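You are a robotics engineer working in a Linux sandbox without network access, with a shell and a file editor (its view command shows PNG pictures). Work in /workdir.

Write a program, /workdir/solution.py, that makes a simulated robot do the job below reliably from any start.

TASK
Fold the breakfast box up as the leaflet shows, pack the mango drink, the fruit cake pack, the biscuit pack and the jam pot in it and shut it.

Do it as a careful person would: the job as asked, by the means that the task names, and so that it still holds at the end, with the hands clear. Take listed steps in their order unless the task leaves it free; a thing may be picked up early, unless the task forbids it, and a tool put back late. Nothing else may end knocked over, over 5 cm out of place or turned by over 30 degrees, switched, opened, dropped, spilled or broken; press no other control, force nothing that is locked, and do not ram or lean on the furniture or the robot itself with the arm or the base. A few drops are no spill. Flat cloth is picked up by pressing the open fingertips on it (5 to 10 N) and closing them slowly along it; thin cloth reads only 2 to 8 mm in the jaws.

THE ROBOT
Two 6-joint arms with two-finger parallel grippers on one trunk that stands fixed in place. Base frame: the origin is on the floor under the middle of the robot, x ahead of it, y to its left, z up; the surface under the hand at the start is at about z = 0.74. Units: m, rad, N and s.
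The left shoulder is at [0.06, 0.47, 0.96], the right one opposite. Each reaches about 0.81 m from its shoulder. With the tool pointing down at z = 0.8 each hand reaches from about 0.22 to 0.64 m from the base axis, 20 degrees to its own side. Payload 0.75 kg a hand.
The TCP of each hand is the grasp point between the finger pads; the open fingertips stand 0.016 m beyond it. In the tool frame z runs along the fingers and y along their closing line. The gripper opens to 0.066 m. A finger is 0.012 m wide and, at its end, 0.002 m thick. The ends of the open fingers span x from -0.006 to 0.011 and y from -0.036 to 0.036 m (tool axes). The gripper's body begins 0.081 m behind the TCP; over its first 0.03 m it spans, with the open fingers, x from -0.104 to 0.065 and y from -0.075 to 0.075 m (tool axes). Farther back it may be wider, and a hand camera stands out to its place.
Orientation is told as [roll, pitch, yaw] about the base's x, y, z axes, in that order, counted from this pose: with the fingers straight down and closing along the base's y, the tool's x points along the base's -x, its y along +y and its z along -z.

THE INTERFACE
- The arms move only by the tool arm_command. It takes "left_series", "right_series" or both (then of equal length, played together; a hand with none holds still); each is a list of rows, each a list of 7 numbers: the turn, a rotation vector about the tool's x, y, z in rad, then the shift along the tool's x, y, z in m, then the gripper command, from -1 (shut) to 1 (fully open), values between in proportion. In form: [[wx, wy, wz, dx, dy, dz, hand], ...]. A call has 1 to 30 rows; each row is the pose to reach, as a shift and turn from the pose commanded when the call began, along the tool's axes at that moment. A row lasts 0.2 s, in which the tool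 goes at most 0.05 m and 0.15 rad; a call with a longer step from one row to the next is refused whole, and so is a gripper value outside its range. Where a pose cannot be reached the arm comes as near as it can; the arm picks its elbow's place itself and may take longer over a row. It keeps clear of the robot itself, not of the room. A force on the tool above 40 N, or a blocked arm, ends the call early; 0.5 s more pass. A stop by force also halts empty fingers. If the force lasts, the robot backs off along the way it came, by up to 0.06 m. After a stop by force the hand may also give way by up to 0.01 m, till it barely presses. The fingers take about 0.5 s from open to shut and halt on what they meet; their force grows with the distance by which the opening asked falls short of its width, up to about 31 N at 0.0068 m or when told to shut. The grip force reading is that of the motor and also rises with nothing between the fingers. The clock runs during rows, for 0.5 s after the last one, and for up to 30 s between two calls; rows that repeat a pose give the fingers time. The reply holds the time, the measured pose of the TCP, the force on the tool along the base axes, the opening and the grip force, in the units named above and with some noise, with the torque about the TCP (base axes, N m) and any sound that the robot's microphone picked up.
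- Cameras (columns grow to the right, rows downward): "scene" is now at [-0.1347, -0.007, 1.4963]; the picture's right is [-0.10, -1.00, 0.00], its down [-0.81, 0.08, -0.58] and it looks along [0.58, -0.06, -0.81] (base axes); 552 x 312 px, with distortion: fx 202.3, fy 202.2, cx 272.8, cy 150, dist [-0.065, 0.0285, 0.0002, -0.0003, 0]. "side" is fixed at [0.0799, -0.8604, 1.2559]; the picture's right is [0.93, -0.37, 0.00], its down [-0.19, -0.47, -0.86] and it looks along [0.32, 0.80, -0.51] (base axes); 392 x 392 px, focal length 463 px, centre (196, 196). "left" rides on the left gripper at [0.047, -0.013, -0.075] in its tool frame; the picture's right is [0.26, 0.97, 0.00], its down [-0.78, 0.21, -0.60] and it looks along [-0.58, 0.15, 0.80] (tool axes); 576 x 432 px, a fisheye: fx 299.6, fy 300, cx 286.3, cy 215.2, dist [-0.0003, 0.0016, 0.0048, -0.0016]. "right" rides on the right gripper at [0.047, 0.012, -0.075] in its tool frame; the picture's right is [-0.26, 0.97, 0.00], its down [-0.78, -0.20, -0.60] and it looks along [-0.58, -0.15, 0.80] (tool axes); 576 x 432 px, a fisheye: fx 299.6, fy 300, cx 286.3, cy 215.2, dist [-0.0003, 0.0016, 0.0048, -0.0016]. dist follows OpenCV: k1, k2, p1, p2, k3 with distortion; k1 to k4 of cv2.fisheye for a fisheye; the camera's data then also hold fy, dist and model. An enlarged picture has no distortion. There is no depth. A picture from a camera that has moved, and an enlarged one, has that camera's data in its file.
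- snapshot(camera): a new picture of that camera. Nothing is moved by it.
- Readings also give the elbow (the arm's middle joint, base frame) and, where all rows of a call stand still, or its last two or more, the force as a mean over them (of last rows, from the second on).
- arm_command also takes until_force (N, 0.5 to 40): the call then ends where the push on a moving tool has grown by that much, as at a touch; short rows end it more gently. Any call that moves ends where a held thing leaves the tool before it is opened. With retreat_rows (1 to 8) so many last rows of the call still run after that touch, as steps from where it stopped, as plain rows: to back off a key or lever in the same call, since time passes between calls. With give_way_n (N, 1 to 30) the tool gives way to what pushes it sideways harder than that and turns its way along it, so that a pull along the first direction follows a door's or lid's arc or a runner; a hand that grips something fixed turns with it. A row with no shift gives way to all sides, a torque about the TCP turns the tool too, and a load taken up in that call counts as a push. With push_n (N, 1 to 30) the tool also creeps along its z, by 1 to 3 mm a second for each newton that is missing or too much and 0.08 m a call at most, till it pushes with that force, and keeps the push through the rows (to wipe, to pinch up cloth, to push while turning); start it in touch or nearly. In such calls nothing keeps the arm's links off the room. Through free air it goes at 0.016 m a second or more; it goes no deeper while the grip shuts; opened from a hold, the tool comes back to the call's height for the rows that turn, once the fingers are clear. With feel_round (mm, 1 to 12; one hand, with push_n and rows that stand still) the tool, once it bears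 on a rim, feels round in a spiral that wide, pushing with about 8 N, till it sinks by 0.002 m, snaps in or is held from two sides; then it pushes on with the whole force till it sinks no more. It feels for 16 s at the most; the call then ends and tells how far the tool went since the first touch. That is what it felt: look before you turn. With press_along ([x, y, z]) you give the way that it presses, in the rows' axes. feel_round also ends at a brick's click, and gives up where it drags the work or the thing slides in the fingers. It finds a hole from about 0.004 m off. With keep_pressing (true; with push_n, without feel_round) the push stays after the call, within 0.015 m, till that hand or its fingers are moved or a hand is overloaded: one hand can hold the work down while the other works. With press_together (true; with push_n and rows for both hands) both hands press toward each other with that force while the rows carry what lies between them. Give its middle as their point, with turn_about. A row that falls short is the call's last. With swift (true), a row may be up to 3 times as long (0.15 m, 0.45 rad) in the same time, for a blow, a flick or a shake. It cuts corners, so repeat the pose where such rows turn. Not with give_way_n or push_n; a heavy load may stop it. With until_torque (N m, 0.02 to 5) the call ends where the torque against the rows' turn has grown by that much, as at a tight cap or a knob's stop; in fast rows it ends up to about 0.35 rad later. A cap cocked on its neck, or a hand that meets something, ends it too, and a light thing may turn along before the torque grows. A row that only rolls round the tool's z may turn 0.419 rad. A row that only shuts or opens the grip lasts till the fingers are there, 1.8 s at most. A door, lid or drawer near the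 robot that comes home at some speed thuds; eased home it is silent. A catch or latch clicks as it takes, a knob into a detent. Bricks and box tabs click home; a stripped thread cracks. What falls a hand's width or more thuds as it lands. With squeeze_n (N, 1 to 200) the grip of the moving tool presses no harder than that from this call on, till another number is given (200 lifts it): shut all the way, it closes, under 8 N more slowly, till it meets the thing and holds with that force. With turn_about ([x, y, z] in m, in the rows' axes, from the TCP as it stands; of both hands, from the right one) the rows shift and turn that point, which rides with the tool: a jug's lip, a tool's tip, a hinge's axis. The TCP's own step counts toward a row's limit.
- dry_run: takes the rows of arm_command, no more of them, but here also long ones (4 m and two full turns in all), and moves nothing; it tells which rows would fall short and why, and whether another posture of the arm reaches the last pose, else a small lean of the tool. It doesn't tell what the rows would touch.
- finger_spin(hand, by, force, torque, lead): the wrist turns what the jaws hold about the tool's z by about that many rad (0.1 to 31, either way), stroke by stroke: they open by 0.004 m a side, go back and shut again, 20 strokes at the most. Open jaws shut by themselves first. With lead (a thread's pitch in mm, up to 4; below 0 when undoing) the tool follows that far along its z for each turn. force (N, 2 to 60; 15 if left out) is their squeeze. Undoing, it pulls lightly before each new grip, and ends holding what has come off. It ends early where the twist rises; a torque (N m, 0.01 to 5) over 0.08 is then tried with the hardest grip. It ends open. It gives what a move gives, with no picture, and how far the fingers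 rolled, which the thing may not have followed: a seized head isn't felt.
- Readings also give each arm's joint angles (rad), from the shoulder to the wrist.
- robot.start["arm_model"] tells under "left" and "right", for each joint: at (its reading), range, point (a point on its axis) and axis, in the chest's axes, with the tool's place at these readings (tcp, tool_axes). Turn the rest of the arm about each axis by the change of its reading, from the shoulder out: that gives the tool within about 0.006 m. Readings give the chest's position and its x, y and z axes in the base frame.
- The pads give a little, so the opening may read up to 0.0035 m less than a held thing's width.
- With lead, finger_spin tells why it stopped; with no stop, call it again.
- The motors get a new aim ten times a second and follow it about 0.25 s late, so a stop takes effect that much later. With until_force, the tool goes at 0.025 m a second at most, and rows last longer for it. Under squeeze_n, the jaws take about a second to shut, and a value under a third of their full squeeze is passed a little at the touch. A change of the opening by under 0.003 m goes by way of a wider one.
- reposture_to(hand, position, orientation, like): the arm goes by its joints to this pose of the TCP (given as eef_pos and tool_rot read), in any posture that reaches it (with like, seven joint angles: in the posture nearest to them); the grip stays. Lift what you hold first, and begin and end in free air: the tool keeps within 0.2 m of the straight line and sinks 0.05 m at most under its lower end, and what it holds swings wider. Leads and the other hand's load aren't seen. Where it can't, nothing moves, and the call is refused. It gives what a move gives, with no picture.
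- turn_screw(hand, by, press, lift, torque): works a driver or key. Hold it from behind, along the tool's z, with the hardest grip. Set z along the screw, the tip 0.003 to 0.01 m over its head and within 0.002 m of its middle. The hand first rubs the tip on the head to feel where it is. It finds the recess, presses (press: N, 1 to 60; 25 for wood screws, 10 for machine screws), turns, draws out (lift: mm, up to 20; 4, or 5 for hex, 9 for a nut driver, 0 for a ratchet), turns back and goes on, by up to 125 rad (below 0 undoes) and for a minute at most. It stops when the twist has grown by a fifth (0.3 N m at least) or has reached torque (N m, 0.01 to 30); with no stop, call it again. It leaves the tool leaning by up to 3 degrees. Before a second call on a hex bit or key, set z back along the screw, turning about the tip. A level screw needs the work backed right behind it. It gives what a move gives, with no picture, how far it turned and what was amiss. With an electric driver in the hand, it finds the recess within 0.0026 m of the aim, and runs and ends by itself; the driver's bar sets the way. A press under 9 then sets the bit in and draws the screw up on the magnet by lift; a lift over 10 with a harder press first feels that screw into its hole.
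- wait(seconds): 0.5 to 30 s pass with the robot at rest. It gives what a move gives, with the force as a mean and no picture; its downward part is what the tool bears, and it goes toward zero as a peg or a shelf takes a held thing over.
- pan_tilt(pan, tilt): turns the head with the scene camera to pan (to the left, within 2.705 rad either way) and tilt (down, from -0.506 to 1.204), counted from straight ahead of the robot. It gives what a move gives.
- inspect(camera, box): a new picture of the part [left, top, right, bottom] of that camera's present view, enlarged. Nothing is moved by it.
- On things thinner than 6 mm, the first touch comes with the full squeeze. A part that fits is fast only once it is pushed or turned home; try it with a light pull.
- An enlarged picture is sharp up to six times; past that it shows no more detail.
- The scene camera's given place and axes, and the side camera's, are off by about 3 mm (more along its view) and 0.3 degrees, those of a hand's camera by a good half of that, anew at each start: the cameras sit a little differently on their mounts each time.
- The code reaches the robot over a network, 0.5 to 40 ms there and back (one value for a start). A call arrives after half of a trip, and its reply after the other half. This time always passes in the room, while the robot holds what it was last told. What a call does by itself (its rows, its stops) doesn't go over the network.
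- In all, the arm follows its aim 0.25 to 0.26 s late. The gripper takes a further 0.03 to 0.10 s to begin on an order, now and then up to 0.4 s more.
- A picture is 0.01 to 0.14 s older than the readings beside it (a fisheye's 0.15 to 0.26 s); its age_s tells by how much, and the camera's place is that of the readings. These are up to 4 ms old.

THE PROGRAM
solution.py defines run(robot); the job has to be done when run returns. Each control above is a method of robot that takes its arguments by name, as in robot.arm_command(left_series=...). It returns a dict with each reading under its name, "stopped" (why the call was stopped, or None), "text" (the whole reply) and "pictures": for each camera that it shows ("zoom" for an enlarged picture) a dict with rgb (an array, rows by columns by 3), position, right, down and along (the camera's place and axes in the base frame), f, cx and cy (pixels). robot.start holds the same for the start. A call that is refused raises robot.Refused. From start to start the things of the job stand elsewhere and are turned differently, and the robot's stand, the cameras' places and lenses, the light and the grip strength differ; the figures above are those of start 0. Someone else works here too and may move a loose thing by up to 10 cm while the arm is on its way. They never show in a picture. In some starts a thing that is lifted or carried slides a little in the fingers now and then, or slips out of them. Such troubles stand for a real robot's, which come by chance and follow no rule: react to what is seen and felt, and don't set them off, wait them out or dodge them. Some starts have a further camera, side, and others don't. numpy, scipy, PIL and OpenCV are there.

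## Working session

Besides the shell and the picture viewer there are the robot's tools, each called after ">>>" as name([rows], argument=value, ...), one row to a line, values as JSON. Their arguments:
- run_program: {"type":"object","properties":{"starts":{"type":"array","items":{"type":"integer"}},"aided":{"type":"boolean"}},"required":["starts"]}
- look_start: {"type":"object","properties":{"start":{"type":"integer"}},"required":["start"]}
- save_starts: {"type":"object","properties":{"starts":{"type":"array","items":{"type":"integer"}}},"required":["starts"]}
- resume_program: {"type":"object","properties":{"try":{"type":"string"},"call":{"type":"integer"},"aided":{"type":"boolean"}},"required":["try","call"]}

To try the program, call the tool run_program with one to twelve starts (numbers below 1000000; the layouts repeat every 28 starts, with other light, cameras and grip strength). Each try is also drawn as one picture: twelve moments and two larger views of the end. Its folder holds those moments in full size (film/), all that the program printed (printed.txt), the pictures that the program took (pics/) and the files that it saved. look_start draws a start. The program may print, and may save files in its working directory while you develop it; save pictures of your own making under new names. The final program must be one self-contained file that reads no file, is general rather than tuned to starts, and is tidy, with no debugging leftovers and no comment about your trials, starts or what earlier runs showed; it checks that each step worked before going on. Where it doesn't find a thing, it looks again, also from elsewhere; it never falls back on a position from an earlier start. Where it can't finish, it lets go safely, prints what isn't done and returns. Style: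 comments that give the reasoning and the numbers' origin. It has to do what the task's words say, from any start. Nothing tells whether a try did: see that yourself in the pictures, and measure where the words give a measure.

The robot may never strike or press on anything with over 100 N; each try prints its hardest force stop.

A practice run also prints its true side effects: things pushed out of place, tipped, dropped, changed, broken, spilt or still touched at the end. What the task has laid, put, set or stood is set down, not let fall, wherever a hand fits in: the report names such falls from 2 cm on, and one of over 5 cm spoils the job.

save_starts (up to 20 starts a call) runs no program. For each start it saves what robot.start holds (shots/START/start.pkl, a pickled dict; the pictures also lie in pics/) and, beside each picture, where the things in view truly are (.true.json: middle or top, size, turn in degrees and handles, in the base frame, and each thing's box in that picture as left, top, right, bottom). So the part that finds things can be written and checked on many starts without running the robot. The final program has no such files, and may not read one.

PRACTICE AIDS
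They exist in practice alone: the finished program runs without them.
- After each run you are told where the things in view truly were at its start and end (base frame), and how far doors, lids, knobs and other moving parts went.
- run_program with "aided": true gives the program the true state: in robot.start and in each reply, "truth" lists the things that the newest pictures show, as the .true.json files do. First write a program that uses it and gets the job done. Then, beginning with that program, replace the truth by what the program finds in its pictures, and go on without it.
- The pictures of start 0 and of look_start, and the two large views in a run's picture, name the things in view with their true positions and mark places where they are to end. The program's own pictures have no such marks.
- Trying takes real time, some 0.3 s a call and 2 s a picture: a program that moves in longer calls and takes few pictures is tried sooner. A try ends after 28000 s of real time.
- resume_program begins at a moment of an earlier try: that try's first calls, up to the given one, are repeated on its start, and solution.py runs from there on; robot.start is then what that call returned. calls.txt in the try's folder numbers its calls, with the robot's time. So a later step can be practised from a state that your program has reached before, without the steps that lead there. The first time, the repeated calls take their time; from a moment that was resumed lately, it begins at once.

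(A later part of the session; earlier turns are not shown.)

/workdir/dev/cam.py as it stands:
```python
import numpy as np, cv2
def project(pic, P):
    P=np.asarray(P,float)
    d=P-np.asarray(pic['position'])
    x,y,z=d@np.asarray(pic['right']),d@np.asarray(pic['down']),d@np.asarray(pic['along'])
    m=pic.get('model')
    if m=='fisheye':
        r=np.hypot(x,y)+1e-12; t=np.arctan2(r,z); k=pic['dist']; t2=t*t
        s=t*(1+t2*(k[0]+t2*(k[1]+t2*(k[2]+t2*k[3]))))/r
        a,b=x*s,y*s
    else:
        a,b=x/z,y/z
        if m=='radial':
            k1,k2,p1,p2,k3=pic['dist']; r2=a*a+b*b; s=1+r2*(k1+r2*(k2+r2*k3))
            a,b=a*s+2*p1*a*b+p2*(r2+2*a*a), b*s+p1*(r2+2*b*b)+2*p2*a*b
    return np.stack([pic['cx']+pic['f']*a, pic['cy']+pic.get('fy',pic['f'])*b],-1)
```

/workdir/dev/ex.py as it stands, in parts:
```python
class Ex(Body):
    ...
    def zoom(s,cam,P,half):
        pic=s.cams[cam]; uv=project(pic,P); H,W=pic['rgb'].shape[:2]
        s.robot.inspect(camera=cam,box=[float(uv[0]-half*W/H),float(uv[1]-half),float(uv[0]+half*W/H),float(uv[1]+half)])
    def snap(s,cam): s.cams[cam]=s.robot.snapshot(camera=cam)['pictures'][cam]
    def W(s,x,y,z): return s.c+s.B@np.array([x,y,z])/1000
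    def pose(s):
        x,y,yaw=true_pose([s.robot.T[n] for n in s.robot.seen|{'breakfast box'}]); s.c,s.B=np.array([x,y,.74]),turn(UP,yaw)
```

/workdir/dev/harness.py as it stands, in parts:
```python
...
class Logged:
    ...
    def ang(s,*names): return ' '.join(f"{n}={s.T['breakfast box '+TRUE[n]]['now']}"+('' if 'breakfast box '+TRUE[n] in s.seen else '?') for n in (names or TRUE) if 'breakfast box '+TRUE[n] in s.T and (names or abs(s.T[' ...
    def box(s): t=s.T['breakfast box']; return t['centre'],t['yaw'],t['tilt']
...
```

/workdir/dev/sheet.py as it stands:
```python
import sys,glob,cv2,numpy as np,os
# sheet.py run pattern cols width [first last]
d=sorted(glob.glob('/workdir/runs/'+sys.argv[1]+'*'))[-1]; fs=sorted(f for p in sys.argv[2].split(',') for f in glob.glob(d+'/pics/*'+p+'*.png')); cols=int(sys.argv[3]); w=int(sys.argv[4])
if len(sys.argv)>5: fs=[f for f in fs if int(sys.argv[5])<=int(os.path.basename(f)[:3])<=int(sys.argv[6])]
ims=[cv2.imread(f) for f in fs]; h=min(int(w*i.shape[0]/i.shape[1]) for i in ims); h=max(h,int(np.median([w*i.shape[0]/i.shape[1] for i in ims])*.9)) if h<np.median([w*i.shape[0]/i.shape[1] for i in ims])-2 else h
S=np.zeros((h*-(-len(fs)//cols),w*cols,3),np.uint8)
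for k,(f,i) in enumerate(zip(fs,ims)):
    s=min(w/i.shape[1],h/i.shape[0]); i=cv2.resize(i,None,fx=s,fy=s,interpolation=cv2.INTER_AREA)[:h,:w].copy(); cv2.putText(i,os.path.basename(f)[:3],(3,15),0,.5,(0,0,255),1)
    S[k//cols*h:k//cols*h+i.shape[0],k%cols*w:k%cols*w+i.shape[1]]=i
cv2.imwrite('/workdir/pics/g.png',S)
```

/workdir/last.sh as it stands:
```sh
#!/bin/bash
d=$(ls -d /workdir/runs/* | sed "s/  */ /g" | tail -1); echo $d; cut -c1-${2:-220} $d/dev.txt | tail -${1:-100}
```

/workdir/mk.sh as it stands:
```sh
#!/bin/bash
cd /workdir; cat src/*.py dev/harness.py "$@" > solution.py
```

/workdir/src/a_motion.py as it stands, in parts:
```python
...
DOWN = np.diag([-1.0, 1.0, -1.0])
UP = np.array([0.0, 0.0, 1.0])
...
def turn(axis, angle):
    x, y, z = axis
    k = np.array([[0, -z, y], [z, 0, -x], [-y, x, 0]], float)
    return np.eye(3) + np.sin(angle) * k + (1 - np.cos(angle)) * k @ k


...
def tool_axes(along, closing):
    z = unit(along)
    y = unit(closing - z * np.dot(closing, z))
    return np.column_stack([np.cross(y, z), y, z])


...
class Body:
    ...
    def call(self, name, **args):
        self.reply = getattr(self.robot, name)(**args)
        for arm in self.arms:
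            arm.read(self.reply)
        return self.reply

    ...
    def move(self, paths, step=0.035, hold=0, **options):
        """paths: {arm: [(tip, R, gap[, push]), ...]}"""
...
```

>>> run_program(starts=[7], aided=true)

```text
start 7: the program ran to its end; ended at 68 s after 28 calls; force stops 0; side effects: hk box is still touched; picture: runs/013_start7/film.png
truly, at the start (base frame, m): breakfast box middle [0.462, 0.07, 0.741], turned -175.0 degrees; mango drink middle [0.319, 0.318, 0.756], turned 78.0 degrees; breakfast box inside top [0.462, 0.068, 0.743], turned -175.0 degrees; fruit cake pack middle [0.329, 0.442, 0.756], turned -48.0 degrees; biscuit pack middle [0.327, -0.371, 0.753], turned -134.0 degrees; jam pot middle [0.445, -0.479, 0.757], turned 174.0 degrees; breakfast box inner wall middle [0.446, 0.244, 0.741], turned to -0.0 degrees (shut 90.0, open 0.0); breakfast box wall top middle [0.448, 0.215, 0.741], turned to -0.0 degrees (shut 90.0, open 0.0); breakfast box front wall middle [0.451, 0.187, 0.741], turned to -0.0 degrees (shut 90.0, open 0.0); breakfast box right lid wing middle [0.373, -0.172, 0.741], turned to 0.0 degrees (shut 90.0, open 0.0); breakfast box right back ear middle [0.352, -0.058, 0.741], turned to 0.0 degrees (shut 90.0, open 0.0); breakfast box right front ear middle [0.329, 0.175, 0.741], turned to -0.0 degrees (shut 90.0, open 0.0); breakfast box left front ear middle [0.572, 0.198, 0.741], turned to -0.0 degrees (shut 90.0, open 0.0); breakfast box lid middle [0.484, -0.158, 0.741], turned to 0.0 degrees (shut 90.0, open 0.0); breakfast box back wall middle [0.473, -0.047, 0.741], turned to -0.0 degrees (shut 90.0, open 0.0); breakfast box right side middle [0.341, 0.058, 0.741],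 turned to 0.0 degrees (shut 90.0, open 0.0)
truly, at the end (base frame, m): breakfast box middle [0.462, 0.07, 0.741], turned -175.0 degrees; mango drink middle [0.319, 0.318, 0.756], turned 78.0 degrees; breakfast box inside top [0.462, 0.069, 0.743], turned -175.0 degrees; fruit cake pack middle [0.329, 0.442, 0.756], turned -48.0 degrees; biscuit pack middle [0.327, -0.371, 0.753], turned -134.0 degrees; jam pot middle [0.445, -0.479, 0.757], turned 174.0 degrees; breakfast box back wall middle [0.473, -0.046, 0.741], turned to 0.1 degrees (shut 90.0, open 0.0); breakfast box right side middle [0.341, 0.059, 0.742], turned to 1.1 degrees (shut 90.0, open 0.0); breakfast box right front ear middle [0.33, 0.176, 0.742], turned to -0.0 degrees (shut 90.0, open 0.0); breakfast box left side middle [0.584, 0.082, 0.742], turned to 0.1 degrees (shut 90.0, open 0.0); breakfast box left back ear middle [0.595, -0.034, 0.742], turned to 0.1 degrees (shut 90.0, open 0.0); breakfast box right back ear middle [0.352, -0.058, 0.742], turned to 0.1 degrees (shut 90.0, open 0.0); breakfast box front wall middle [0.451, 0.187, 0.741], turned to -0.0 degrees (shut 90.0, open 0.0); breakfast box lid middle [0.484, -0.158, 0.742], turned to -0.1 degrees (shut 90.0, open 0.0); breakfast box wall top middle [0.448, 0.216, 0.742], turned to -0.0 degrees (shut 90.0, open 0.0); breakfast box left front ear middle [0.573, 0.199, 0.742], turned to -0.0 degrees (shut 90.0, open 0.0)
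truly, parts that move: breakfast box inner wall turns from 90 (shut) to 0 (open) degrees: -0 at the start, -0 to -0 on the way, -0 at the end; breakfast box wall top turns from 90 (shut) to 0 (open) degrees: -0 at the start, -0 to -0 on the way, -0 at the end; breakfast box front wall turns from 90 (shut) to 0 (open) degrees: -0 at the start, -0 to -0 on the way, -0 at the end; breakfast box right lid wing turns from 90 (shut) to 0 (open) degrees: 0 at the start, 0 to 0 on the way, 0 at the end; breakfast box right back ear turns from 90 (shut) to 0 (open) degrees: 0 at the start, 0 to 0.1 on the way, 0.1 at the end; breakfast box right front ear turns from 90 (shut) to 0 (open) degrees: -0 at the start, -0 to -0 on the way, -0 at the end; breakfast box left front ear turns from 90 (shut) to 0 (open) degrees: -0 at the start, -0 to -0 on the way, -0 at the end; breakfast box lid turns from 90 (shut) to 0 (open) degrees: 0 at the start, -0.1 to 0 on the way, -0.1 at the end
```

```bash
cd /workdir && sed -i 's/| tail/| sed "s\/  *\/ \/g" | tail/' last.sh && ./last.sh
```

```text
/workdir/runs/013_start7
in 4 9.4 [146.9 -44.3   2.3] [-6.9  1.1 -4.9] sideR=2.0 [0.462, 0.07, 0.741] -175.0 0
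10 5 10.6 [139.  -45.   13.6] [-1.4  0.  -3.2] sideR=1.2 [0.462, 0.07, 0.741] -175.0 0
30 6 12.1 [133.  -44.8  29.7] [-0.8 -0.2 -3.8] sideR=1.2 [0.462, 0.07, 0.741] -175.0 0
45 7 13.3 [127.4 -45.8  33.2] [-4.4  6.6  1.1] sideR=1.2 [0.462, 0.07, 0.741] -175.0 0
rel 8 14.0 [158.2 -44.8  31.1] [ 3.3 -5.1 -2.9] sideR=1.2 [0.462, 0.07, 0.741] -175.0 0
wait 9 14.0 [158.2 -44.8  31.1] [ 3.3 -5.1 -2.9] sideR=1.2 [0.462, 0.07, 0.741] -175.0 0
60 10 21.9 [121.3 -45.3  28.9] [-1.   0.  -3.9] sideR=1.2 [0.462, 0.07, 0.741] -175.0 0
rel 11 22.9 [159.2 -44.   30.5] [ 4.5 -6.9 -2.4] sideR=1.2 [0.462, 0.07, 0.741] -175.0 0
110 12 24.4 [109.2 -45.9  32.2] [-4.7  6.1  1.2] sideR=1.2 [0.462, 0.07, 0.741] -175.0 0
rel 14 25.4 [149.2 -44.9  33.2] [ 4.6 -5.7 -2.1] sideR=1.2 [0.462, 0.07, 0.741] -175.0 0
100 15 27.2 [100.1 -46.3  33.1] [-5.2  4.6  0.4] sideR=1.2 [0.462, 0.07, 0.741] -175.0 0
rel 17 28.2 [148.2 -45.1  32.9] [ 4.5 -5.7 -2.5] sideR=1.2 [0.462, 0.07, 0.741] -175.0 0
90 18 29.9 [ 90.  -45.9  32.6] [-5.   5.8  0.3] sideR=1.2 [0.462, 0.07, 0.741] -175.0 0
rel 20 30.9 [147.7 -45.   33. ] [ 4.  -5.7 -2.1] sideR=1.2 [0.462, 0.07, 0.741] -175.0 0
80 21 32.9 [ 79.5 -45.6  33.4] [-5.4  5.3  2.2] sideR=1.2 [0.462, 0.07, 0.741] -175.0 0
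rel 23 34.0 [148.4 -45.7  33.2] [ 4.9 -7.3 -2.3] sideR=1.2 [0.462, 0.07, 0.741] -175.0 0
72 24 36.1 [ 71.8 -46.4  32.7] [-5.   4.9  1.2] sideR=1.2 [0.462, 0.07, 0.741] -175.0 0
rel 26 37.4 [149.7 -44.6  33.6] [ 4.1 -6.3 -1.7] sideR=1.2 [0.462, 0.07, 0.741] -175.0 0
wait 27 37.4 [149.7 -44.6  33.6] [ 4.1 -6.3 -1.7] sideR=1.2 [0.462, 0.07, 0.741] -175.0 0
wait 28 37.4 [149.7 -44.6  33.6] [ 4.1 -6.3 -1.7] sideR=1.1 [0.462, 0.07, 0.741] -175.0 0
```

```bash
cd /workdir && cat > dev/e7.py <<'EOF'
def experiment(robot):
    b=Ex(robot); L,Rr=b.arms; W=b.W
    b.move({a:[(np.array([.36,.2*a.side,.88]),turn(UP,-a.side*1.2)@DOWN,.066)] for a in b.arms})
    Rh=tool_axes([0.2,0.55,-1],np.array([-1,0.3,0]))
    b.move({Rr:[(W(-20,50,30),Rh,0),(W(-20,50,10),Rh,0),(W(-20,50,3),Rh,0),(W(-20,50,3),Rh,0,-UP*24)]})
    b.pose(); B=b.B
    k=int(os.getcwd().split('start')[1])//28
    V=[[(0,5,1),(0,9,1),(0,12,1)],[(.12,7,1),(.22,7,1),(-.1,7,1)]][k]
    for lean,push,st in V:
        Rl=B@turn(UP,np.pi)@tool_axes([lean,0,-1],np.array([1,0,0])); print('variant',lean,push,st)
        def F(x,z,f=0): return (W(x,-45,z),Rl,0,-B[:,0]*f)
        def show(*t): p=B.T@(L.tip-b.c)*1000; print(*t,len(robot.log),np.round(p[[0,2]],1),L.force[[0,2]],robot.ang('sideR'),robot.box()[0][0])
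        b.move({L:[F(135,30),F(135,10),F(135,0),F(135,8),F(154,8),F(154,3),F(154,-1)]})
        b.move({L:[F(146,0),F(146,0,push),F(146,1,push)]},step=.005); show('in')
        for z in (3,5,7,9,11,14,17,20,24):
            b.move({L:[F(96+np.sqrt(50**2-z*z),z,push)]},step=st/1000); show(z)
            if z==5: b.zoom('side',W(146,-45,5),25)
            if z>5 and robot.T['breakfast box right side']['now']<2: break
        b.move({L:[F(156,z)]}); show('rel')
EOF
./mk.sh dev/cam.py dev/ex.py dev/e7.py && python3 dev/fake.py 7; python3 dev/fake.py 35
```

```text
7 | sim time | 28.4 | lines | 18
35 | sim time | 28.4 | lines | 18
```

>>> run_program(starts=[7,35], aided=true)

```text
start 7: the program ran to its end; ended at 39 s after 30 calls; force stops 0; side effects: hk box is still touched; picture: runs/014_start7/film.png
truly, at the start (base frame, m): breakfast box middle [0.462, 0.07, 0.741], turned -175.0 degrees; mango drink middle [0.319, 0.318, 0.756], turned 78.0 degrees; breakfast box inside top [0.462, 0.068, 0.743], turned -175.0 degrees; fruit cake pack middle [0.329, 0.442, 0.756], turned -48.0 degrees; biscuit pack middle [0.327, -0.371, 0.753], turned -134.0 degrees; jam pot middle [0.445, -0.479, 0.757], turned 174.0 degrees; breakfast box inner wall middle [0.446, 0.244, 0.741], turned to -0.0 degrees (shut 90.0, open 0.0); breakfast box wall top middle [0.448, 0.215, 0.741], turned to -0.0 degrees (shut 90.0, open 0.0); breakfast box front wall middle [0.451, 0.187, 0.741], turned to -0.0 degrees (shut 90.0, open 0.0); breakfast box right lid wing middle [0.373, -0.172, 0.741], turned to 0.0 degrees (shut 90.0, open 0.0); breakfast box right back ear middle [0.352, -0.058, 0.741], turned to 0.0 degrees (shut 90.0, open 0.0); breakfast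 box right front ear middle [0.329, 0.175, 0.741], turned to -0.0 degrees (shut 90.0, open 0.0); breakfast box left front ear middle [0.572, 0.198, 0.741], turned to -0.0 degrees (shut 90.0, open 0.0); breakfast box lid middle [0.484, -0.158, 0.741], turned to 0.0 degrees (shut 90.0, open 0.0); breakfast box back wall middle [0.473, -0.047, 0.741], turned to -0.0 degrees (shut 90.0, open 0.0); breakfast box right side middle [0.341, 0.058, 0.741], turned to 0.0 degrees (shut 90.0, open 0.0)
truly, at the end (base frame, m): breakfast box middle [0.465, 0.069, 0.741], turned -175.0 degrees; mango drink middle [0.319, 0.318, 0.756], turned 78.0 degrees; breakfast box inside top [0.465, 0.067, 0.743], turned -175.0 degrees; fruit cake pack middle [0.329, 0.442, 0.756], turned -48.0 degrees; biscuit pack middle [0.327, -0.371, 0.753], turned -134.0 degrees; jam pot middle [0.445, -0.479, 0.757], turned 174.0 degrees; breakfast box right side middle [0.343, 0.058, 0.742], turned to 0.5 degrees (shut 90.0, open 0.0); breakfast box back wall middle [0.475, -0.048, 0.741], turned to 0.1 degrees (shut 90.0, open 0.0); breakfast box right front ear middle [0.333, 0.175, 0.742], turned to -0.0 degrees (shut 90.0, open 0.0); breakfast box left side middle [0.587, 0.079, 0.742], turned to 0.1 degrees (shut 90.0, open 0.0); breakfast box left back ear middle [0.596, -0.037, 0.742], turned to 0.1 degrees (shut 90.0, open 0.0); breakfast box right back ear middle [0.353, -0.058, 0.742], turned to 0.1 degrees (shut 90.0, open 0.0); breakfast box front wall middle [0.455, 0.185, 0.742], turned to 0.2 degrees (shut 90.0, open 0.0); breakfast box lid middle [0.485, -0.16, 0.742], turned to -0.1 degrees (shut 90.0, open 0.0); breakfast box wall top middle [0.452, 0.214, 0.742], turned to -0.0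 degrees (shut 90.0, open 0.0); breakfast box left front ear middle [0.576, 0.196, 0.742], turned to -0.0 degrees (shut 90.0, open 0.0)
truly, parts that move: breakfast box inner wall turns from 90 (shut) to 0 (open) degrees: -0 at the start, -0 to -0 on the way, -0 at the end; breakfast box wall top turns from 90 (shut) to 0 (open) degrees: -0 at the start, -0 to -0 on the way, -0 at the end; breakfast box front wall turns from 90 (shut) to 0 (open) degrees: -0 at the start, -0 to 0.2 on the way, 0.2 at the end; breakfast box right lid wing turns from 90 (shut) to 0 (open) degrees: 0 at the start, 0 to 0 on the way, 0 at the end; breakfast box right back ear turns from 90 (shut) to 0 (open) degrees: 0 at the start, 0 to 0.1 on the way, 0.1 at the end; breakfast box right front ear turns from 90 (shut) to 0 (open) degrees: -0 at the start, -0 to -0 on the way, -0 at the end; breakfast box left front ear turns from 90 (shut) to 0 (open) degrees: -0 at the start, -0 to -0 on the way, -0 at the end; breakfast box lid turns from 90 (shut) to 0 (open) degrees: 0 at the start, -0.1 to 0 on the way, -0.1 at the end

start 35: the program ran to its end; ended at 37 s after 29 calls; force stops 0; side effects: hk box is still touched; picture: runs/014_start35/film.png
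truly, at the start (base frame, m): breakfast box middle [0.462, 0.07, 0.741], turned -175.0 degrees; mango drink middle [0.319, 0.318, 0.756], turned 78.0 degrees; breakfast box inside top [0.462, 0.068, 0.743], turned -175.0 degrees; fruit cake pack middle [0.329, 0.442, 0.756], turned -48.0 degrees; biscuit pack middle [0.327, -0.371, 0.753], turned -134.0 degrees; jam pot middle [0.445, -0.479, 0.757], turned 174.0 degrees; breakfast box right front ear middle [0.329, 0.175, 0.741], turned to -0.0 degrees (shut 90.0, open 0.0); breakfast box front wall middle [0.451, 0.187, 0.741], turned to -0.0 degrees (shut 90.0, open 0.0); breakfast box wall top middle [0.448, 0.215, 0.741], turned to -0.0 degrees (shut 90.0, open 0.0); breakfast box inner wall middle [0.446, 0.244, 0.741], turned to -0.0 degrees (shut 90.0, open 0.0); breakfast box right side middle [0.341, 0.058, 0.741], turned to 0.0 degrees (shut 90.0, open 0.0); breakfast box right back ear middle [0.352, -0.058, 0.741], turned to 0.0 degrees (shut 90.0, open 0.0); breakfast box right lid wing middle [0.373, -0.172, 0.741], turned to 0.0 degrees (shut 90.0, open 0.0); breakfast box left front ear middle [0.572, 0.198, 0.741], turned to -0.0 degrees (shut 90.0, open 0.0); breakfast box left side middle [0.584, 0.081, 0.741], turned to 0.0 degrees (shut 90.0, open 0.0); breakfast box back wall middle [0.473, -0.047, 0.741], turned to -0.0 degrees (shut 90.0, open 0.0)
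truly, at the end (base frame, m): breakfast box middle [0.463, 0.07, 0.741], turned -175.0 degrees; mango drink middle [0.319, 0.318, 0.756], turned 78.0 degrees; breakfast box inside top [0.463, 0.069, 0.743], turned -175.0 degrees; fruit cake pack middle [0.329, 0.442, 0.756], turned -48.0 degrees; biscuit pack middle [0.327, -0.371, 0.753], turned -134.0 degrees; jam pot middle [0.445, -0.479, 0.757], turned 174.0 degrees; breakfast box right side middle [0.341, 0.059, 0.742], turned to 0.6 degrees (shut 90.0, open 0.0); breakfast box back wall middle [0.474, -0.046, 0.741], turned to 0.1 degrees (shut 90.0, open 0.0); breakfast box right front ear middle [0.331, 0.176, 0.742], turned to -0.0 degrees (shut 90.0, open 0.0); breakfast box left side middle [0.585, 0.081, 0.742], turned to 0.1 degrees (shut 90.0, open 0.0); breakfast box left back ear middle [0.595, -0.035, 0.742], turned to 0.1 degrees (shut 90.0, open 0.0); breakfast box right back ear middle [0.352, -0.057, 0.742], turned to 0.1 degrees (shut 90.0, open 0.0); breakfast box front wall middle [0.452, 0.187, 0.742], turned to -0.0 degrees (shut 90.0, open 0.0); breakfast box lid middle [0.484, -0.158, 0.742], turned to -0.1 degrees (shut 90.0, open 0.0); breakfast box wall top middle [0.45, 0.216, 0.742], turned to -0.0 degrees (shut 90.0, open 0.0); breakfast box left front ear middle [0.574, 0.198, 0.742], turned to -0.0 degrees (shut 90.0, open 0.0)
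truly, parts that move: breakfast box right front ear turns from 90 (shut) to 0 (open) degrees: -0 at the start, -0 to -0 on the way, -0 at the end; breakfast box front wall turns from 90 (shut) to 0 (open) degrees: -0 at the start, -0 to -0 on the way, -0 at the end; breakfast box wall top turns from 90 (shut) to 0 (open) degrees: -0 at the start, -0 to -0 on the way, -0 at the end; breakfast box inner wall turns from 90 (shut) to 0 (open) degrees: -0 at the start, -0 to -0 on the way, -0 at the end; breakfast box right side turns from 90 (shut) to 0 (open) degrees: 0 at the start, 0 to 12.9 on the way, 0.6 at the end; breakfast box right back ear turns from 90 (shut) to 0 (open) degrees: 0 at the start, 0 to 0.1 on the way, 0.1 at the end; breakfast box right lid wing turns from 90 (shut) to 0 (open) degrees: 0 at the start, 0 to 0 on the way, 0 at the end; breakfast box left front ear turns from 90 (shut) to 0 (open) degrees: -0 at the start, -0 to -0 on the way, -0 at the end
```

```bash
cd /workdir && cat > last.sh <<'EOF'
#!/bin/bash
p=$(ls -d /workdir/runs/* | tail -1 | cut -c1-17); for d in $p*; do echo $d; sed 's/  */ /g' $d/dev.txt | cut -c1-${2:-220} | tail -${1:-100}; done
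EOF
./last.sh
```

```text
/workdir/runs/014_start35
variant 0.12 7 1
in 4 [146.3 0.8] [-7.5 -4.1] sideR=0.2 0.462
3 5 [145.8 3.6] [-7.5 -4.3] sideR=1.4 0.462
5 6 [137.1 9.2] [ 0.9 -4.2] sideR=1.1 0.462
7 8 [136.8 10.5] [-1.3 -3.5] sideR=1.1 0.462
rel 9 [152.8 7.7] [ 3.6 -3.3] sideR=1.1 0.462
variant 0.22 7 1
in 11 [145.1 1.1] [-7.2 -4.6] sideR=1.2 0.462
3 12 [145.2 2.5] [-4.9 -6. ] sideR=2.9 0.463
5 13 [145. 4.3] [-6.5 -6.2] sideR=4.8 0.463
7 15 [145. 5.9] [-4.5 -6.2] sideR=6.8 0.463
9 16 [144.7 7. ] [-6. -5.6] sideR=7.9 0.463
11 17 [144.6 8.1] [-4.5 -7.4] sideR=9.1 0.463
14 18 [144.1 11.7] [-5.4 -8.3] sideR=12.9 0.463
17 19 [134.9 21.2] [-0.3 -3.8] sideR=0.1 0.463
rel 20 [154.1 18.9] [ 3.5 -2.7] sideR=0.1 0.463
variant -0.1 7 1
in 22 [147.2 1. ] [-8.8 -3.5] sideR=0.2 0.463
3 23 [147.2 1.5] [-9.2 -4.9] sideR=0.9 0.463
5 24 [147. 3.4] [-7.3 -5.7] sideR=3.1 0.463
7 26 [146.5 5.5] [-8.7 -6.3] sideR=5.3 0.463
9 27 [146.6 6.8] [-8.7 -6.1] sideR=7.1 0.463
11 28 [135.7 15.6] [ 0. -3.7] sideR=0.6 0.463
rel 29 [154.8 12.9] [ 4.1 -2.9] sideR=0.6 0.463
/workdir/runs/014_start7
variant 0 5 1
in 4 [147.4 0.9] [-7.7 -4.6] sideR=0.4 0.462
3 5 [147.3 1.7] [-7.8 -4.2] sideR=1.1 0.462
5 6 [147.1 3. ] [-6.6 -5.6] sideR=2.6 0.462
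7 8 [147. 4.6] [-5.8 -4.8] sideR=4.4 0.462
9 9 [137.9 12. ] [-0.8 -4.4] sideR=1.2 0.462
rel 10 [153.7 9.9] [ 3.4 -3.1] sideR=1.2 0.462
variant 0 9 1
in 12 [147.3 0.5] [-12.5 -3.1] sideR=0.4 0.462
3 13 [147.2 1. ] [-10.4 -4.5] sideR=0.9 0.462
5 14 [146.8 2.1] [-10.8 -5.2] sideR=2.0 0.463
7 16 [146.7 3.9] [-9.9 -4.7] sideR=4.4 0.463
9 17 [146.4 5.6] [-10.1 -5.9] sideR=5.9 0.463
11 18 [146.2 6.9] [-10.3 0.3] sideR=7.7 0.463
14 19 [132.4 19. ] [-0.4 -2.8] sideR=0.4 0.463
rel 20 [153.3 15.5] [ 4.5 -4. ] sideR=0.4 0.463
variant 0 12 1
in 22 [145.8 1.3] [-14.6 -3.7] sideR=1.1 0.464
3 23 [145.2 1.8] [-12. -4.4] sideR=1.8 0.464
5 24 [145.1 2.8] [-12.3 -4.9] sideR=2.6 0.464
7 26 [144.7 3.9] [-11.5 -5.5] sideR=4.0 0.464
9 27 [144.5 5.7] [-11.1 0.1] sideR=6.1 0.465
11 28 [144.1 7.1] [-11.2 -6. ] sideR=7.7 0.465
14 29 [128.9 20.1] [-1.1 -3.6] sideR=0.5 0.465
rel 30 [154. 15.4] [ 4.6 -2.7] sideR=0.5 0.465
```

```bash
cd /workdir
cat > dev/e7.py <<'EOF'
def experiment(robot):
    b=Ex(robot); L,Rr=b.arms; W=b.W
    b.move({a:[(np.array([.36,.2*a.side,.88]),turn(UP,-a.side*1.2)@DOWN,.066)] for a in b.arms})
    Rh=tool_axes([0.2,0.55,-1],np.array([-1,0.3,0]))
    b.move({Rr:[(W(-20,50,30),Rh,0),(W(-20,50,10),Rh,0),(W(-20,50,3),Rh,0),(W(-20,50,3),Rh,0,-UP*24)]})
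    b.pose(); B=b.B
    for lean,push,st in [(.12,7,1.5),(.25,7,1.5),(.4,7,1.5)]:
        Rl=B@turn(UP,np.pi)@tool_axes([lean,0,-1],np.array([1,0,0])); print('variant',lean,push,st)
        def F(x,z,f=0): return (W(x,-45,z)+Rl[:,1]*.033,Rl,.066,-B[:,0]*f)
        def show(*t): p=B.T@(L.tip-Rl[:,1]*.033-b.c)*1000; print(*t,len(robot.log),np.round(p[[0,2]],1),L.force[[0,2]],L.opening,robot.ang('sideR'),robot.box()[0][0])
        b.move({L:[F(154,30),F(154,8),F(154,3),F(154,-1)]}); show('down')
        b.move({L:[F(144,0),F(144,0,push),F(144,1,push)]},step=.005); show('in')
        b.snap('left'); b.zoom('left',L.tip-Rl[:,1]*.033,45)
        for z in (3,5,8,11,14,17,20,24,28):
            b.move({L:[F(94+np.sqrt(50**2-z*z),z,push)]},step=st/1000); show(z)
            if z>5 and robot.T['breakfast box right side']['now']<2: break
        b.move({L:[F(156,z)]}); show('rel')
        if robot.T['breakfast box right side']['now']>3: break
EOF
./mk.sh dev/cam.py dev/ex.py dev/e7.py && python3 dev/fake.py 7
```

```text
7 | sim time | 26.0 | lines | 21
```

>>> run_program(starts=[7], aided=true)

```text
start 7: the program ran to its end; ended at 32 s after 30 calls; force stops 0; side effects: hk box is still touched; picture: runs/015_start7/film.png
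truly, at the start (base frame, m): breakfast box middle [0.462, 0.07, 0.741], turned -175.0 degrees; mango drink middle [0.319, 0.318, 0.756], turned 78.0 degrees; breakfast box inside top [0.462, 0.068, 0.743], turned -175.0 degrees; fruit cake pack middle [0.329, 0.442, 0.756], turned -48.0 degrees; biscuit pack middle [0.327, -0.371, 0.753], turned -134.0 degrees; jam pot middle [0.445, -0.479, 0.757], turned 174.0 degrees; breakfast box inner wall middle [0.446, 0.244, 0.741], turned to -0.0 degrees (shut 90.0, open 0.0); breakfast box wall top middle [0.448, 0.215, 0.741], turned to -0.0 degrees (shut 90.0, open 0.0); breakfast box front wall middle [0.451, 0.187, 0.741], turned to -0.0 degrees (shut 90.0, open 0.0); breakfast box right lid wing middle [0.373, -0.172, 0.741], turned to 0.0 degrees (shut 90.0, open 0.0); breakfast box right back ear middle [0.352, -0.058, 0.741], turned to 0.0 degrees (shut 90.0, open 0.0); breakfast box right front ear middle [0.329, 0.175, 0.741], turned to -0.0 degrees (shut 90.0, open 0.0); breakfast box left front ear middle [0.572, 0.198, 0.741], turned to -0.0 degrees (shut 90.0, open 0.0); breakfast box lid middle [0.484, -0.158, 0.741], turned to 0.0 degrees (shut 90.0, open 0.0); breakfast box back wall middle [0.473, -0.047, 0.741], turned to -0.0 degrees (shut 90.0, open 0.0); breakfast box right side middle [0.341, 0.058, 0.741], turned to 0.0 degrees (shut 90.0, open 0.0)
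truly, at the end (base frame, m): breakfast box middle [0.463, 0.07, 0.741], turned -175.0 degrees; mango drink middle [0.319, 0.318, 0.756], turned 78.0 degrees; breakfast box inside top [0.463, 0.068, 0.743], turned -175.0 degrees; fruit cake pack middle [0.329, 0.442, 0.756], turned -48.0 degrees; biscuit pack middle [0.327, -0.371, 0.753], turned -134.0 degrees; jam pot middle [0.445, -0.479, 0.757], turned 174.0 degrees; breakfast box right side middle [0.341, 0.059, 0.742], turned to 0.3 degrees (shut 90.0, open 0.0); breakfast box back wall middle [0.473, -0.047, 0.741], turned to 0.1 degrees (shut 90.0, open 0.0); breakfast box right front ear middle [0.33, 0.176, 0.742], turned to -0.0 degrees (shut 90.0, open 0.0); breakfast box left side middle [0.584, 0.081, 0.742], turned to 0.1 degrees (shut 90.0, open 0.0); breakfast box left back ear middle [0.595, -0.035, 0.742], turned to 0.1 degrees (shut 90.0, open 0.0); breakfast box right back ear middle [0.352, -0.058, 0.742], turned to 0.1 degrees (shut 90.0, open 0.0); breakfast box front wall middle [0.452, 0.187, 0.742], turned to -0.0 degrees (shut 90.0, open 0.0); breakfast box wall top middle [0.449, 0.215, 0.742], turned to -0.0 degrees (shut 90.0, open 0.0); breakfast box lid middle [0.484, -0.158, 0.742], turned to -0.1 degrees (shut 90.0, open 0.0); breakfast box inner wall middle [0.446, 0.244, 0.742], turned to -0.0 degrees (shut 90.0, open 0.0)
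truly, parts that move: breakfast box inner wall turns from 90 (shut) to 0 (open) degrees: -0 at the start, -0 to -0 on the way, -0 at the end; breakfast box wall top turns from 90 (shut) to 0 (open) degrees: -0 at the start, -0 to -0 on the way, -0 at the end; breakfast box front wall turns from 90 (shut) to 0 (open) degrees: -0 at the start, -0 to -0 on the way, -0 at the end; breakfast box right lid wing turns from 90 (shut) to 0 (open) degrees: 0 at the start, 0 to 0 on the way, 0 at the end; breakfast box right back ear turns from 90 (shut) to 0 (open) degrees: 0 at the start, 0 to 0.1 on the way, 0.1 at the end; breakfast box right front ear turns from 90 (shut) to 0 (open) degrees: -0 at the start, -0 to -0 on the way, -0 at the end; breakfast box left front ear turns from 90 (shut) to 0 (open) degrees: -0 at the start, -0 to -0 on the way, -0 at the end; breakfast box lid turns from 90 (shut) to 0 (open) degrees: 0 at the start, -0.1 to 0 on the way, -0.1 at the end
```

```bash
cd /workdir && ./last.sh; python3 dev/sheet.py 015 zoom 3 400
```

```text
/workdir/runs/015_start7
variant 0.12 7 1.5
down 3 [154.2 0.9] [-2.8 10.2] 0.066 sideR=0.0 0.462
in 4 [145.1 1.5] [-10.6 -5. ] 0.066 sideR=0.9 0.462
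3 7 [145.1 2.3] [-8.8 -4.8] 0.066 sideR=1.8 0.462
5 8 [145.1 2.8] [-8.4 -5.3] 0.066 sideR=2.4 0.462
8 9 [144.8 5.9] [-7.9 -5.8] 0.066 sideR=5.6 0.462
11 10 [144.8 7.1] [-6.8 -5.3] 0.066 sideR=6.9 0.462
14 11 [133.1 18.6] [-1.9 -3.5] 0.066 sideR=0.5 0.462
rel 12 [153.8 15.7] [ 5.5 -3. ] 0.066 sideR=0.5 0.462
variant 0.25 7 1.5
down 13 [153.4 1.2] [-0.2 7.5] 0.066 sideR=0.5 0.462
in 14 [144.1 1.4] [-8.6 -4.5] 0.066 sideR=0.8 0.462
3 17 [144. 1.8] [-7.7 -4.2] 0.066 sideR=1.3 0.462
5 18 [144. 3.] [-8.1 -4. ] 0.066 sideR=2.7 0.463
8 19 [143.9 5.4] [-7.3 -6.5] 0.066 sideR=5.2 0.463
11 20 [143.6 7.5] [-7.6 -5.9] 0.066 sideR=7.8 0.463
14 21 [133.8 18.4] [-0.3 -4. ] 0.066 sideR=0.3 0.463
rel 22 [153.9 15.6] [ 4.4 -3.9] 0.066 sideR=0.3 0.463
variant 0.4 7 1.5
down 23 [152.8 1.9] [-1.4 9. ] 0.066 sideR=0.3 0.463
in 24 [142.8 2.1] [-6.9 -4.2] 0.066 sideR=0.4 0.463
3 27 [143. 3.4] [-6.7 -4.8] 0.066 sideR=0.7 0.463
5 28 [136.3 9.1] [ 0.3 -3.9] 0.066 sideR=0.3 0.463
8 29 [135. 13.2] [ 0.3 -4.7] 0.066 sideR=0.3 0.463
rel 30 [154.5 9.3] [ 2.9 -3.8] 0.066 sideR=0.3 0.463
```

View /workdir/pics/g.png

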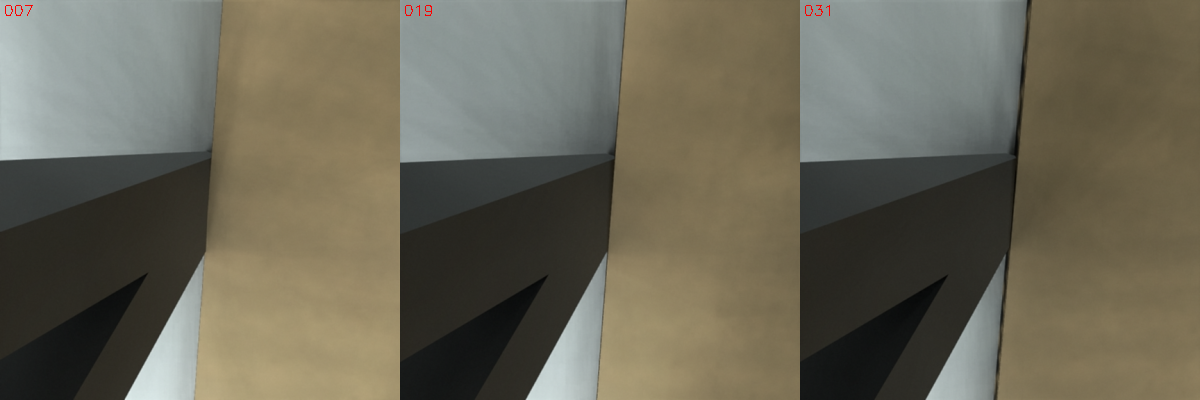

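```bash
cd /workdir
cat > dev/e7.py <<'EOF'
def experiment(robot):
    b=Ex(robot); L,Rr=b.arms; W=b.W
    b.move({a:[(np.array([.36,.2*a.side,.88]),turn(UP,-a.side*1.2)@DOWN,.066)] for a in b.arms})
    Rh=tool_axes([0.2,0.55,-1],np.array([-1,0.3,0]))
    b.move({Rr:[(W(-20,50,30),Rh,0),(W(-20,50,10),Rh,0),(W(-20,50,3),Rh,0),(W(-20,50,3),Rh,0,-UP*24)]})
    b.pose(); B=b.B; r=np.radians
    e=-B[:,0]; R0=tool_axes(-UP,e); t=R0[:,0]; K=np.array([.005,-.033,0])
    def F(x,z,lean=7,pitch=-3,yaw=12,f=0):
        R=turn(UP,r(yaw)*np.cross(t,e)[2])@turn(np.cross(e,UP),r(lean))@turn(np.cross(t,UP),r(pitch))@R0
        return (W(x,-35,z)-R@K,R,.066,e*f)
    def show(*t): p=B.T@(L.tip+L.R@K-b.c)*1000; print(*t,len(robot.log),np.round(p,1),L.force,robot.ang(),robot.box()[0][0],robot.box()[2])
    def pic(): b.snap('left'); b.zoom('left',L.tip+L.R@K,60)
    b.move({L:[F(154,30),F(154,8),F(154,3),F(154,-1)]}); show('down')
    b.move({L:[F(144,0),F(144,0,f=7),F(144,1,f=7)]},step=.005); show('in'); pic()
    b.move({L:[F(144,4,pitch=8,f=7)]}); show('p8')
    b.move({L:[F(144,7,pitch=20,f=7)]}); show('p20'); pic()
    b.move({L:[F(144,7,pitch=20,yaw=-6,f=7)]}); show('yaw'); pic()
    b.move({L:[F(144,7,lean=22,pitch=20,yaw=-6,f=7)]}); show('lean'); pic()
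    for z in (11,15,20,25,30,35):
        b.move({L:[F(94+np.sqrt(50**2-z*z),z,22,20,-6,7)]},step=.003); show(z)
    b.move({L:[F(160,10,22,20,-6)]},step=.005); show('rel')
    Rl=R0
    def F(x,z): return (W(x,-45,z),Rl,0)
    K=K*0
    b.move({L:[F(150,60)[:2]+(.066,),F(156,60),F(156,3)]})
    b.move({L:[F(140,5),F(125,15)]},step=.006); show(125)
    for x in (110,95,80,65):
        b.move({L:[F(125,20),F(x,30)]},step=.012); show(x)
        b.move({L:[F(125,20),F(150,5)]}); show('rel')
    b.call('wait',seconds=10); show('wait')
EOF
./mk.sh dev/cam.py dev/ex.py dev/e7.py && python3 dev/fake.py 7
```

```text
7 | sim time | 36.1 | lines | 23
```

>>> run_program(starts=[7], aided=true)

```text
start 7: the program ran to its end; ended at 49 s after 34 calls; force stops 0; side effects: hk box is still touched; picture: runs/016_start7/film.png
truly, at the start (base frame, m): breakfast box middle [0.462, 0.07, 0.741], turned -175.0 degrees; mango drink middle [0.319, 0.318, 0.756], turned 78.0 degrees; breakfast box inside top [0.462, 0.068, 0.743], turned -175.0 degrees; fruit cake pack middle [0.329, 0.442, 0.756], turned -48.0 degrees; biscuit pack middle [0.327, -0.371, 0.753], turned -134.0 degrees; jam pot middle [0.445, -0.479, 0.757], turned 174.0 degrees; breakfast box inner wall middle [0.446, 0.244, 0.741], turned to -0.0 degrees (shut 90.0, open 0.0); breakfast box wall top middle [0.448, 0.215, 0.741], turned to -0.0 degrees (shut 90.0, open 0.0); breakfast box front wall middle [0.451, 0.187, 0.741], turned to -0.0 degrees (shut 90.0, open 0.0); breakfast box right lid wing middle [0.373, -0.172, 0.741], turned to 0.0 degrees (shut 90.0, open 0.0); breakfast box right back ear middle [0.352, -0.058, 0.741], turned to 0.0 degrees (shut 90.0, open 0.0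); breakfast box right front ear middle [0.329, 0.175, 0.741], turned to -0.0 degrees (shut 90.0, open 0.0); breakfast box left front ear middle [0.572, 0.198, 0.741], turned to -0.0 degrees (shut 90.0, open 0.0); breakfast box lid middle [0.484, -0.158, 0.741], turned to 0.0 degrees (shut 90.0, open 0.0); breakfast box back wall middle [0.473, -0.047, 0.741], turned to -0.0 degrees (shut 90.0, open 0.0); breakfast box right side middle [0.341, 0.058, 0.741], turned to 0.0 degrees (shut 90.0, open 0.0)
truly, at the end (base frame, m): breakfast box middle [0.468, 0.066, 0.741], turned -175.0 degrees; mango drink middle [0.319, 0.318, 0.756], turned 78.0 degrees; breakfast box inside top [0.468, 0.064, 0.743], turned -175.0 degrees; fruit cake pack middle [0.329, 0.442, 0.756], turned -48.0 degrees; biscuit pack middle [0.327, -0.371, 0.753], turned -134.0 degrees; jam pot middle [0.445, -0.479, 0.757], turned 174.0 degrees; breakfast box right side middle [0.36, 0.056, 0.764], turned to 62.4 degrees (shut 90.0, open 0.0); breakfast box back wall middle [0.478, -0.051, 0.741], turned to 0.2 degrees (shut 90.0, open 0.0); breakfast box right front ear middle [0.35, 0.173, 0.764], turned to -0.0 degrees (shut 90.0, open 0.0); breakfast box left side middle [0.589, 0.076, 0.742], turned to 0.1 degrees (shut 90.0, open 0.0); breakfast box left back ear middle [0.599, -0.04, 0.742], turned to 0.1 degrees (shut 90.0, open 0.0); breakfast box right back ear middle [0.37, -0.06, 0.764], turned to 0.0 degrees (shut 90.0, open 0.0); breakfast box front wall middle [0.458, 0.182, 0.742], turned to 0.1 degrees (shut 90.0, open 0.0); breakfast box lid middle [0.487, -0.163, 0.742], turned to -0.2 degrees (shut 90.0, open 0.0); breakfast box wall top middle [0.455, 0.211, 0.742], turned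 to -0.0 degrees (shut 90.0, open 0.0); breakfast box left front ear middle [0.579, 0.193, 0.742], turned to -0.0 degrees (shut 90.0, open 0.0)
truly, parts that move: breakfast box inner wall turns from 90 (shut) to 0 (open) degrees: -0 at the start, -0 to -0 on the way, -0 at the end; breakfast box wall top turns from 90 (shut) to 0 (open) degrees: -0 at the start, -0 to -0 on the way, -0 at the end; breakfast box front wall turns from 90 (shut) to 0 (open) degrees: -0 at the start, -0 to 0.1 on the way, 0.1 at the end; breakfast box right lid wing turns from 90 (shut) to 0 (open) degrees: 0 at the start, 0 to 0 on the way, 0 at the end; breakfast box right back ear turns from 90 (shut) to 0 (open) degrees: 0 at the start, 0 to 0.1 on the way, 0 at the end; breakfast box right front ear turns from 90 (shut) to 0 (open) degrees: -0 at the start, -0 to -0 on the way, -0 at the end; breakfast box left front ear turns from 90 (shut) to 0 (open) degrees: -0 at the start, -0 to -0 on the way, -0 at the end; breakfast box lid turns from 90 (shut) to 0 (open) degrees: 0 at the start, -0.2 to 0 on the way, -0.2 at the end
```

```bash
cd /workdir && ./last.sh; python3 dev/sheet.py 016 zoom 4 250
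```

```text
/workdir/runs/016_start7
down 3 [154.5 -38.5 0.9] [-3.2 6.7 9.6] 0.462 0
in 4 [145.5 -34.7 1.2] [-7.5 1.5 -3.8] 0.462 0
p8 7 [144.6 -34.7 3.1] [-11.9 7.3 1.9] sideR=2.1 0.462 0
p20 8 [144.5 -34.5 5.9] [-10.3 7.8 -0.2] sideR=4.5 0.462 0
yaw 11 [145.4 -34.5 6. ] [-11.7 7.6 0.2] sideR=4.4 0.462 0
lean 14 [144.5 -34.4 6. ] [-1.1 -8.4 -5.1] sideR=4.5 0.462 0
11 17 [144.5 -34.3 9.2] [-7.3 -1.3 -6.4] sideR=7.6 0.462 0
15 18 [144.1 -34.5 12. ] [-6.3 -0.5 -6.6] sideR=10.9 0.462 0
20 19 [143.1 -34.3 16.3] [-7.5 0.4 -7.5] sideR=15.8 0.462 0
25 20 [141.4 -34.4 21.9] [-7.5 0. -6.7] sideR=22.2 0.462 0
30 21 [138.2 -34.2 28.6] [-7.9 -1.5 -4.5] sideR=30.9 0.462 0
35 22 [133.8 -34.1 34.6] [-9. 1.9 -2.6] sideR=39.5 0.462 0
rel 23 [158.6 -35.9 10.7] [ 1.7 -1.8 1.4] sideR=16.8 0.462 0
125 25 [144. -44.9 12.4] [-16.8 7. 0.7] sideR=27.3 0.464 0
110 26 [126.6 -43.5 31.5] [-15.8 8.8 6.9] sideR=55.6 0.466 0
rel 27 [149.1 -45.3 7.9] [0.6 0.1 2.2] sideR=26.9 0.466 0
95 28 [100.1 -41.6 40.4] [-8.4 6.3 13.7] sideR=85.8 0.468 0
rel 29 [149.4 -43.6 8.8] [ 1.6 -1.9 1.9] sideR=41.6 0.468 0
80 30 [ 84.5 -43.1 30.3] [-8.5 5.7 1.4] sideR=107.7 0.468 0
rel 31 [149.3 -45.6 4.6] [ 1.8 -2. 0.6] sideR=52.5 0.468 0
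65 32 [ 71.2 -41.9 30.4] [-8.5 4.8 3.7] sideR=126.5 0.468 0
rel 33 [150. -46.8 3.8] [ 1. -2.9 0.9] sideR=62.5 0.468 0
wait 34 [151.5 -48.1 2.4] [ 1.4 -1.2 0.8] sideR=62.4 0.468 0
```

View /workdir/pics/g.png

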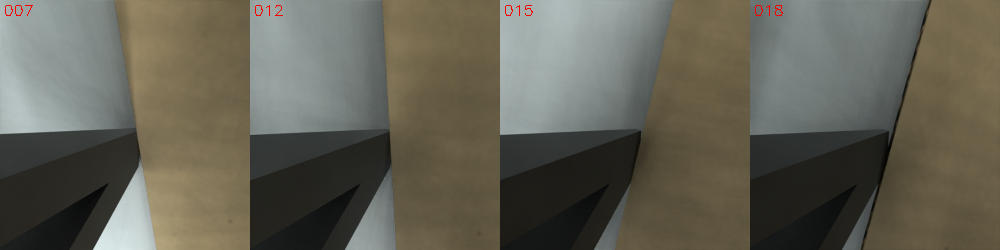

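```bash
cd /workdir && cp dev/e7.py dev/e7_walk.py
cat > dev/e8.py <<'EOF'
def experiment(robot):
    b=Ex(robot,'016_start7',33); L,Rr=b.arms; W=b.W; B=b.B
    Rl=tool_axes(-UP,-B[:,0])
    def F(x,z): return (W(x,-45,z),Rl,0)
    def show(*t): p=B.T@(L.tip-b.c)*1000; print(*t,len(robot.log),np.round(p,1),L.force,robot.ang(),robot.box()[0][0],robot.box()[2])
    b.move({L:[F(125,20),F(70,30)]},step=.012); show('h'); b.call('wait',seconds=15); show('held')
    b.move({L:[F(125,20),F(150,8)]},step=.015); show('rel')
    for x,z in ((62,26),(60,18),(58,10),(58,4)):
        b.move({L:[F(125,20),F(85,32),F(x,z)]},step=.012); show(x,z); b.zoom('side',W(80,0,20),70)
        b.move({L:[F(85,32),F(125,20),F(150,8)]},step=.015); show('rel')
    b.call('wait',seconds=20); show('wait')
EOF
./mk.sh dev/cam.py dev/ex.py dev/e8.py && python3 dev/fake.py 7 016_start7 33; head -40 runs/016_start7/calls.txt | tail -9 | cut -c1-100
```

```text
7 | sim time | 60.0 | lines | 12
26 27.8 s arm_command
27 28.8 s arm_command
28 30.6 s arm_command
29 31.5 s arm_command
30 33.5 s arm_command
31 34.6 s arm_command
32 37.0 s arm_command
33 38.2 s arm_command
34 48.7 s wait
```

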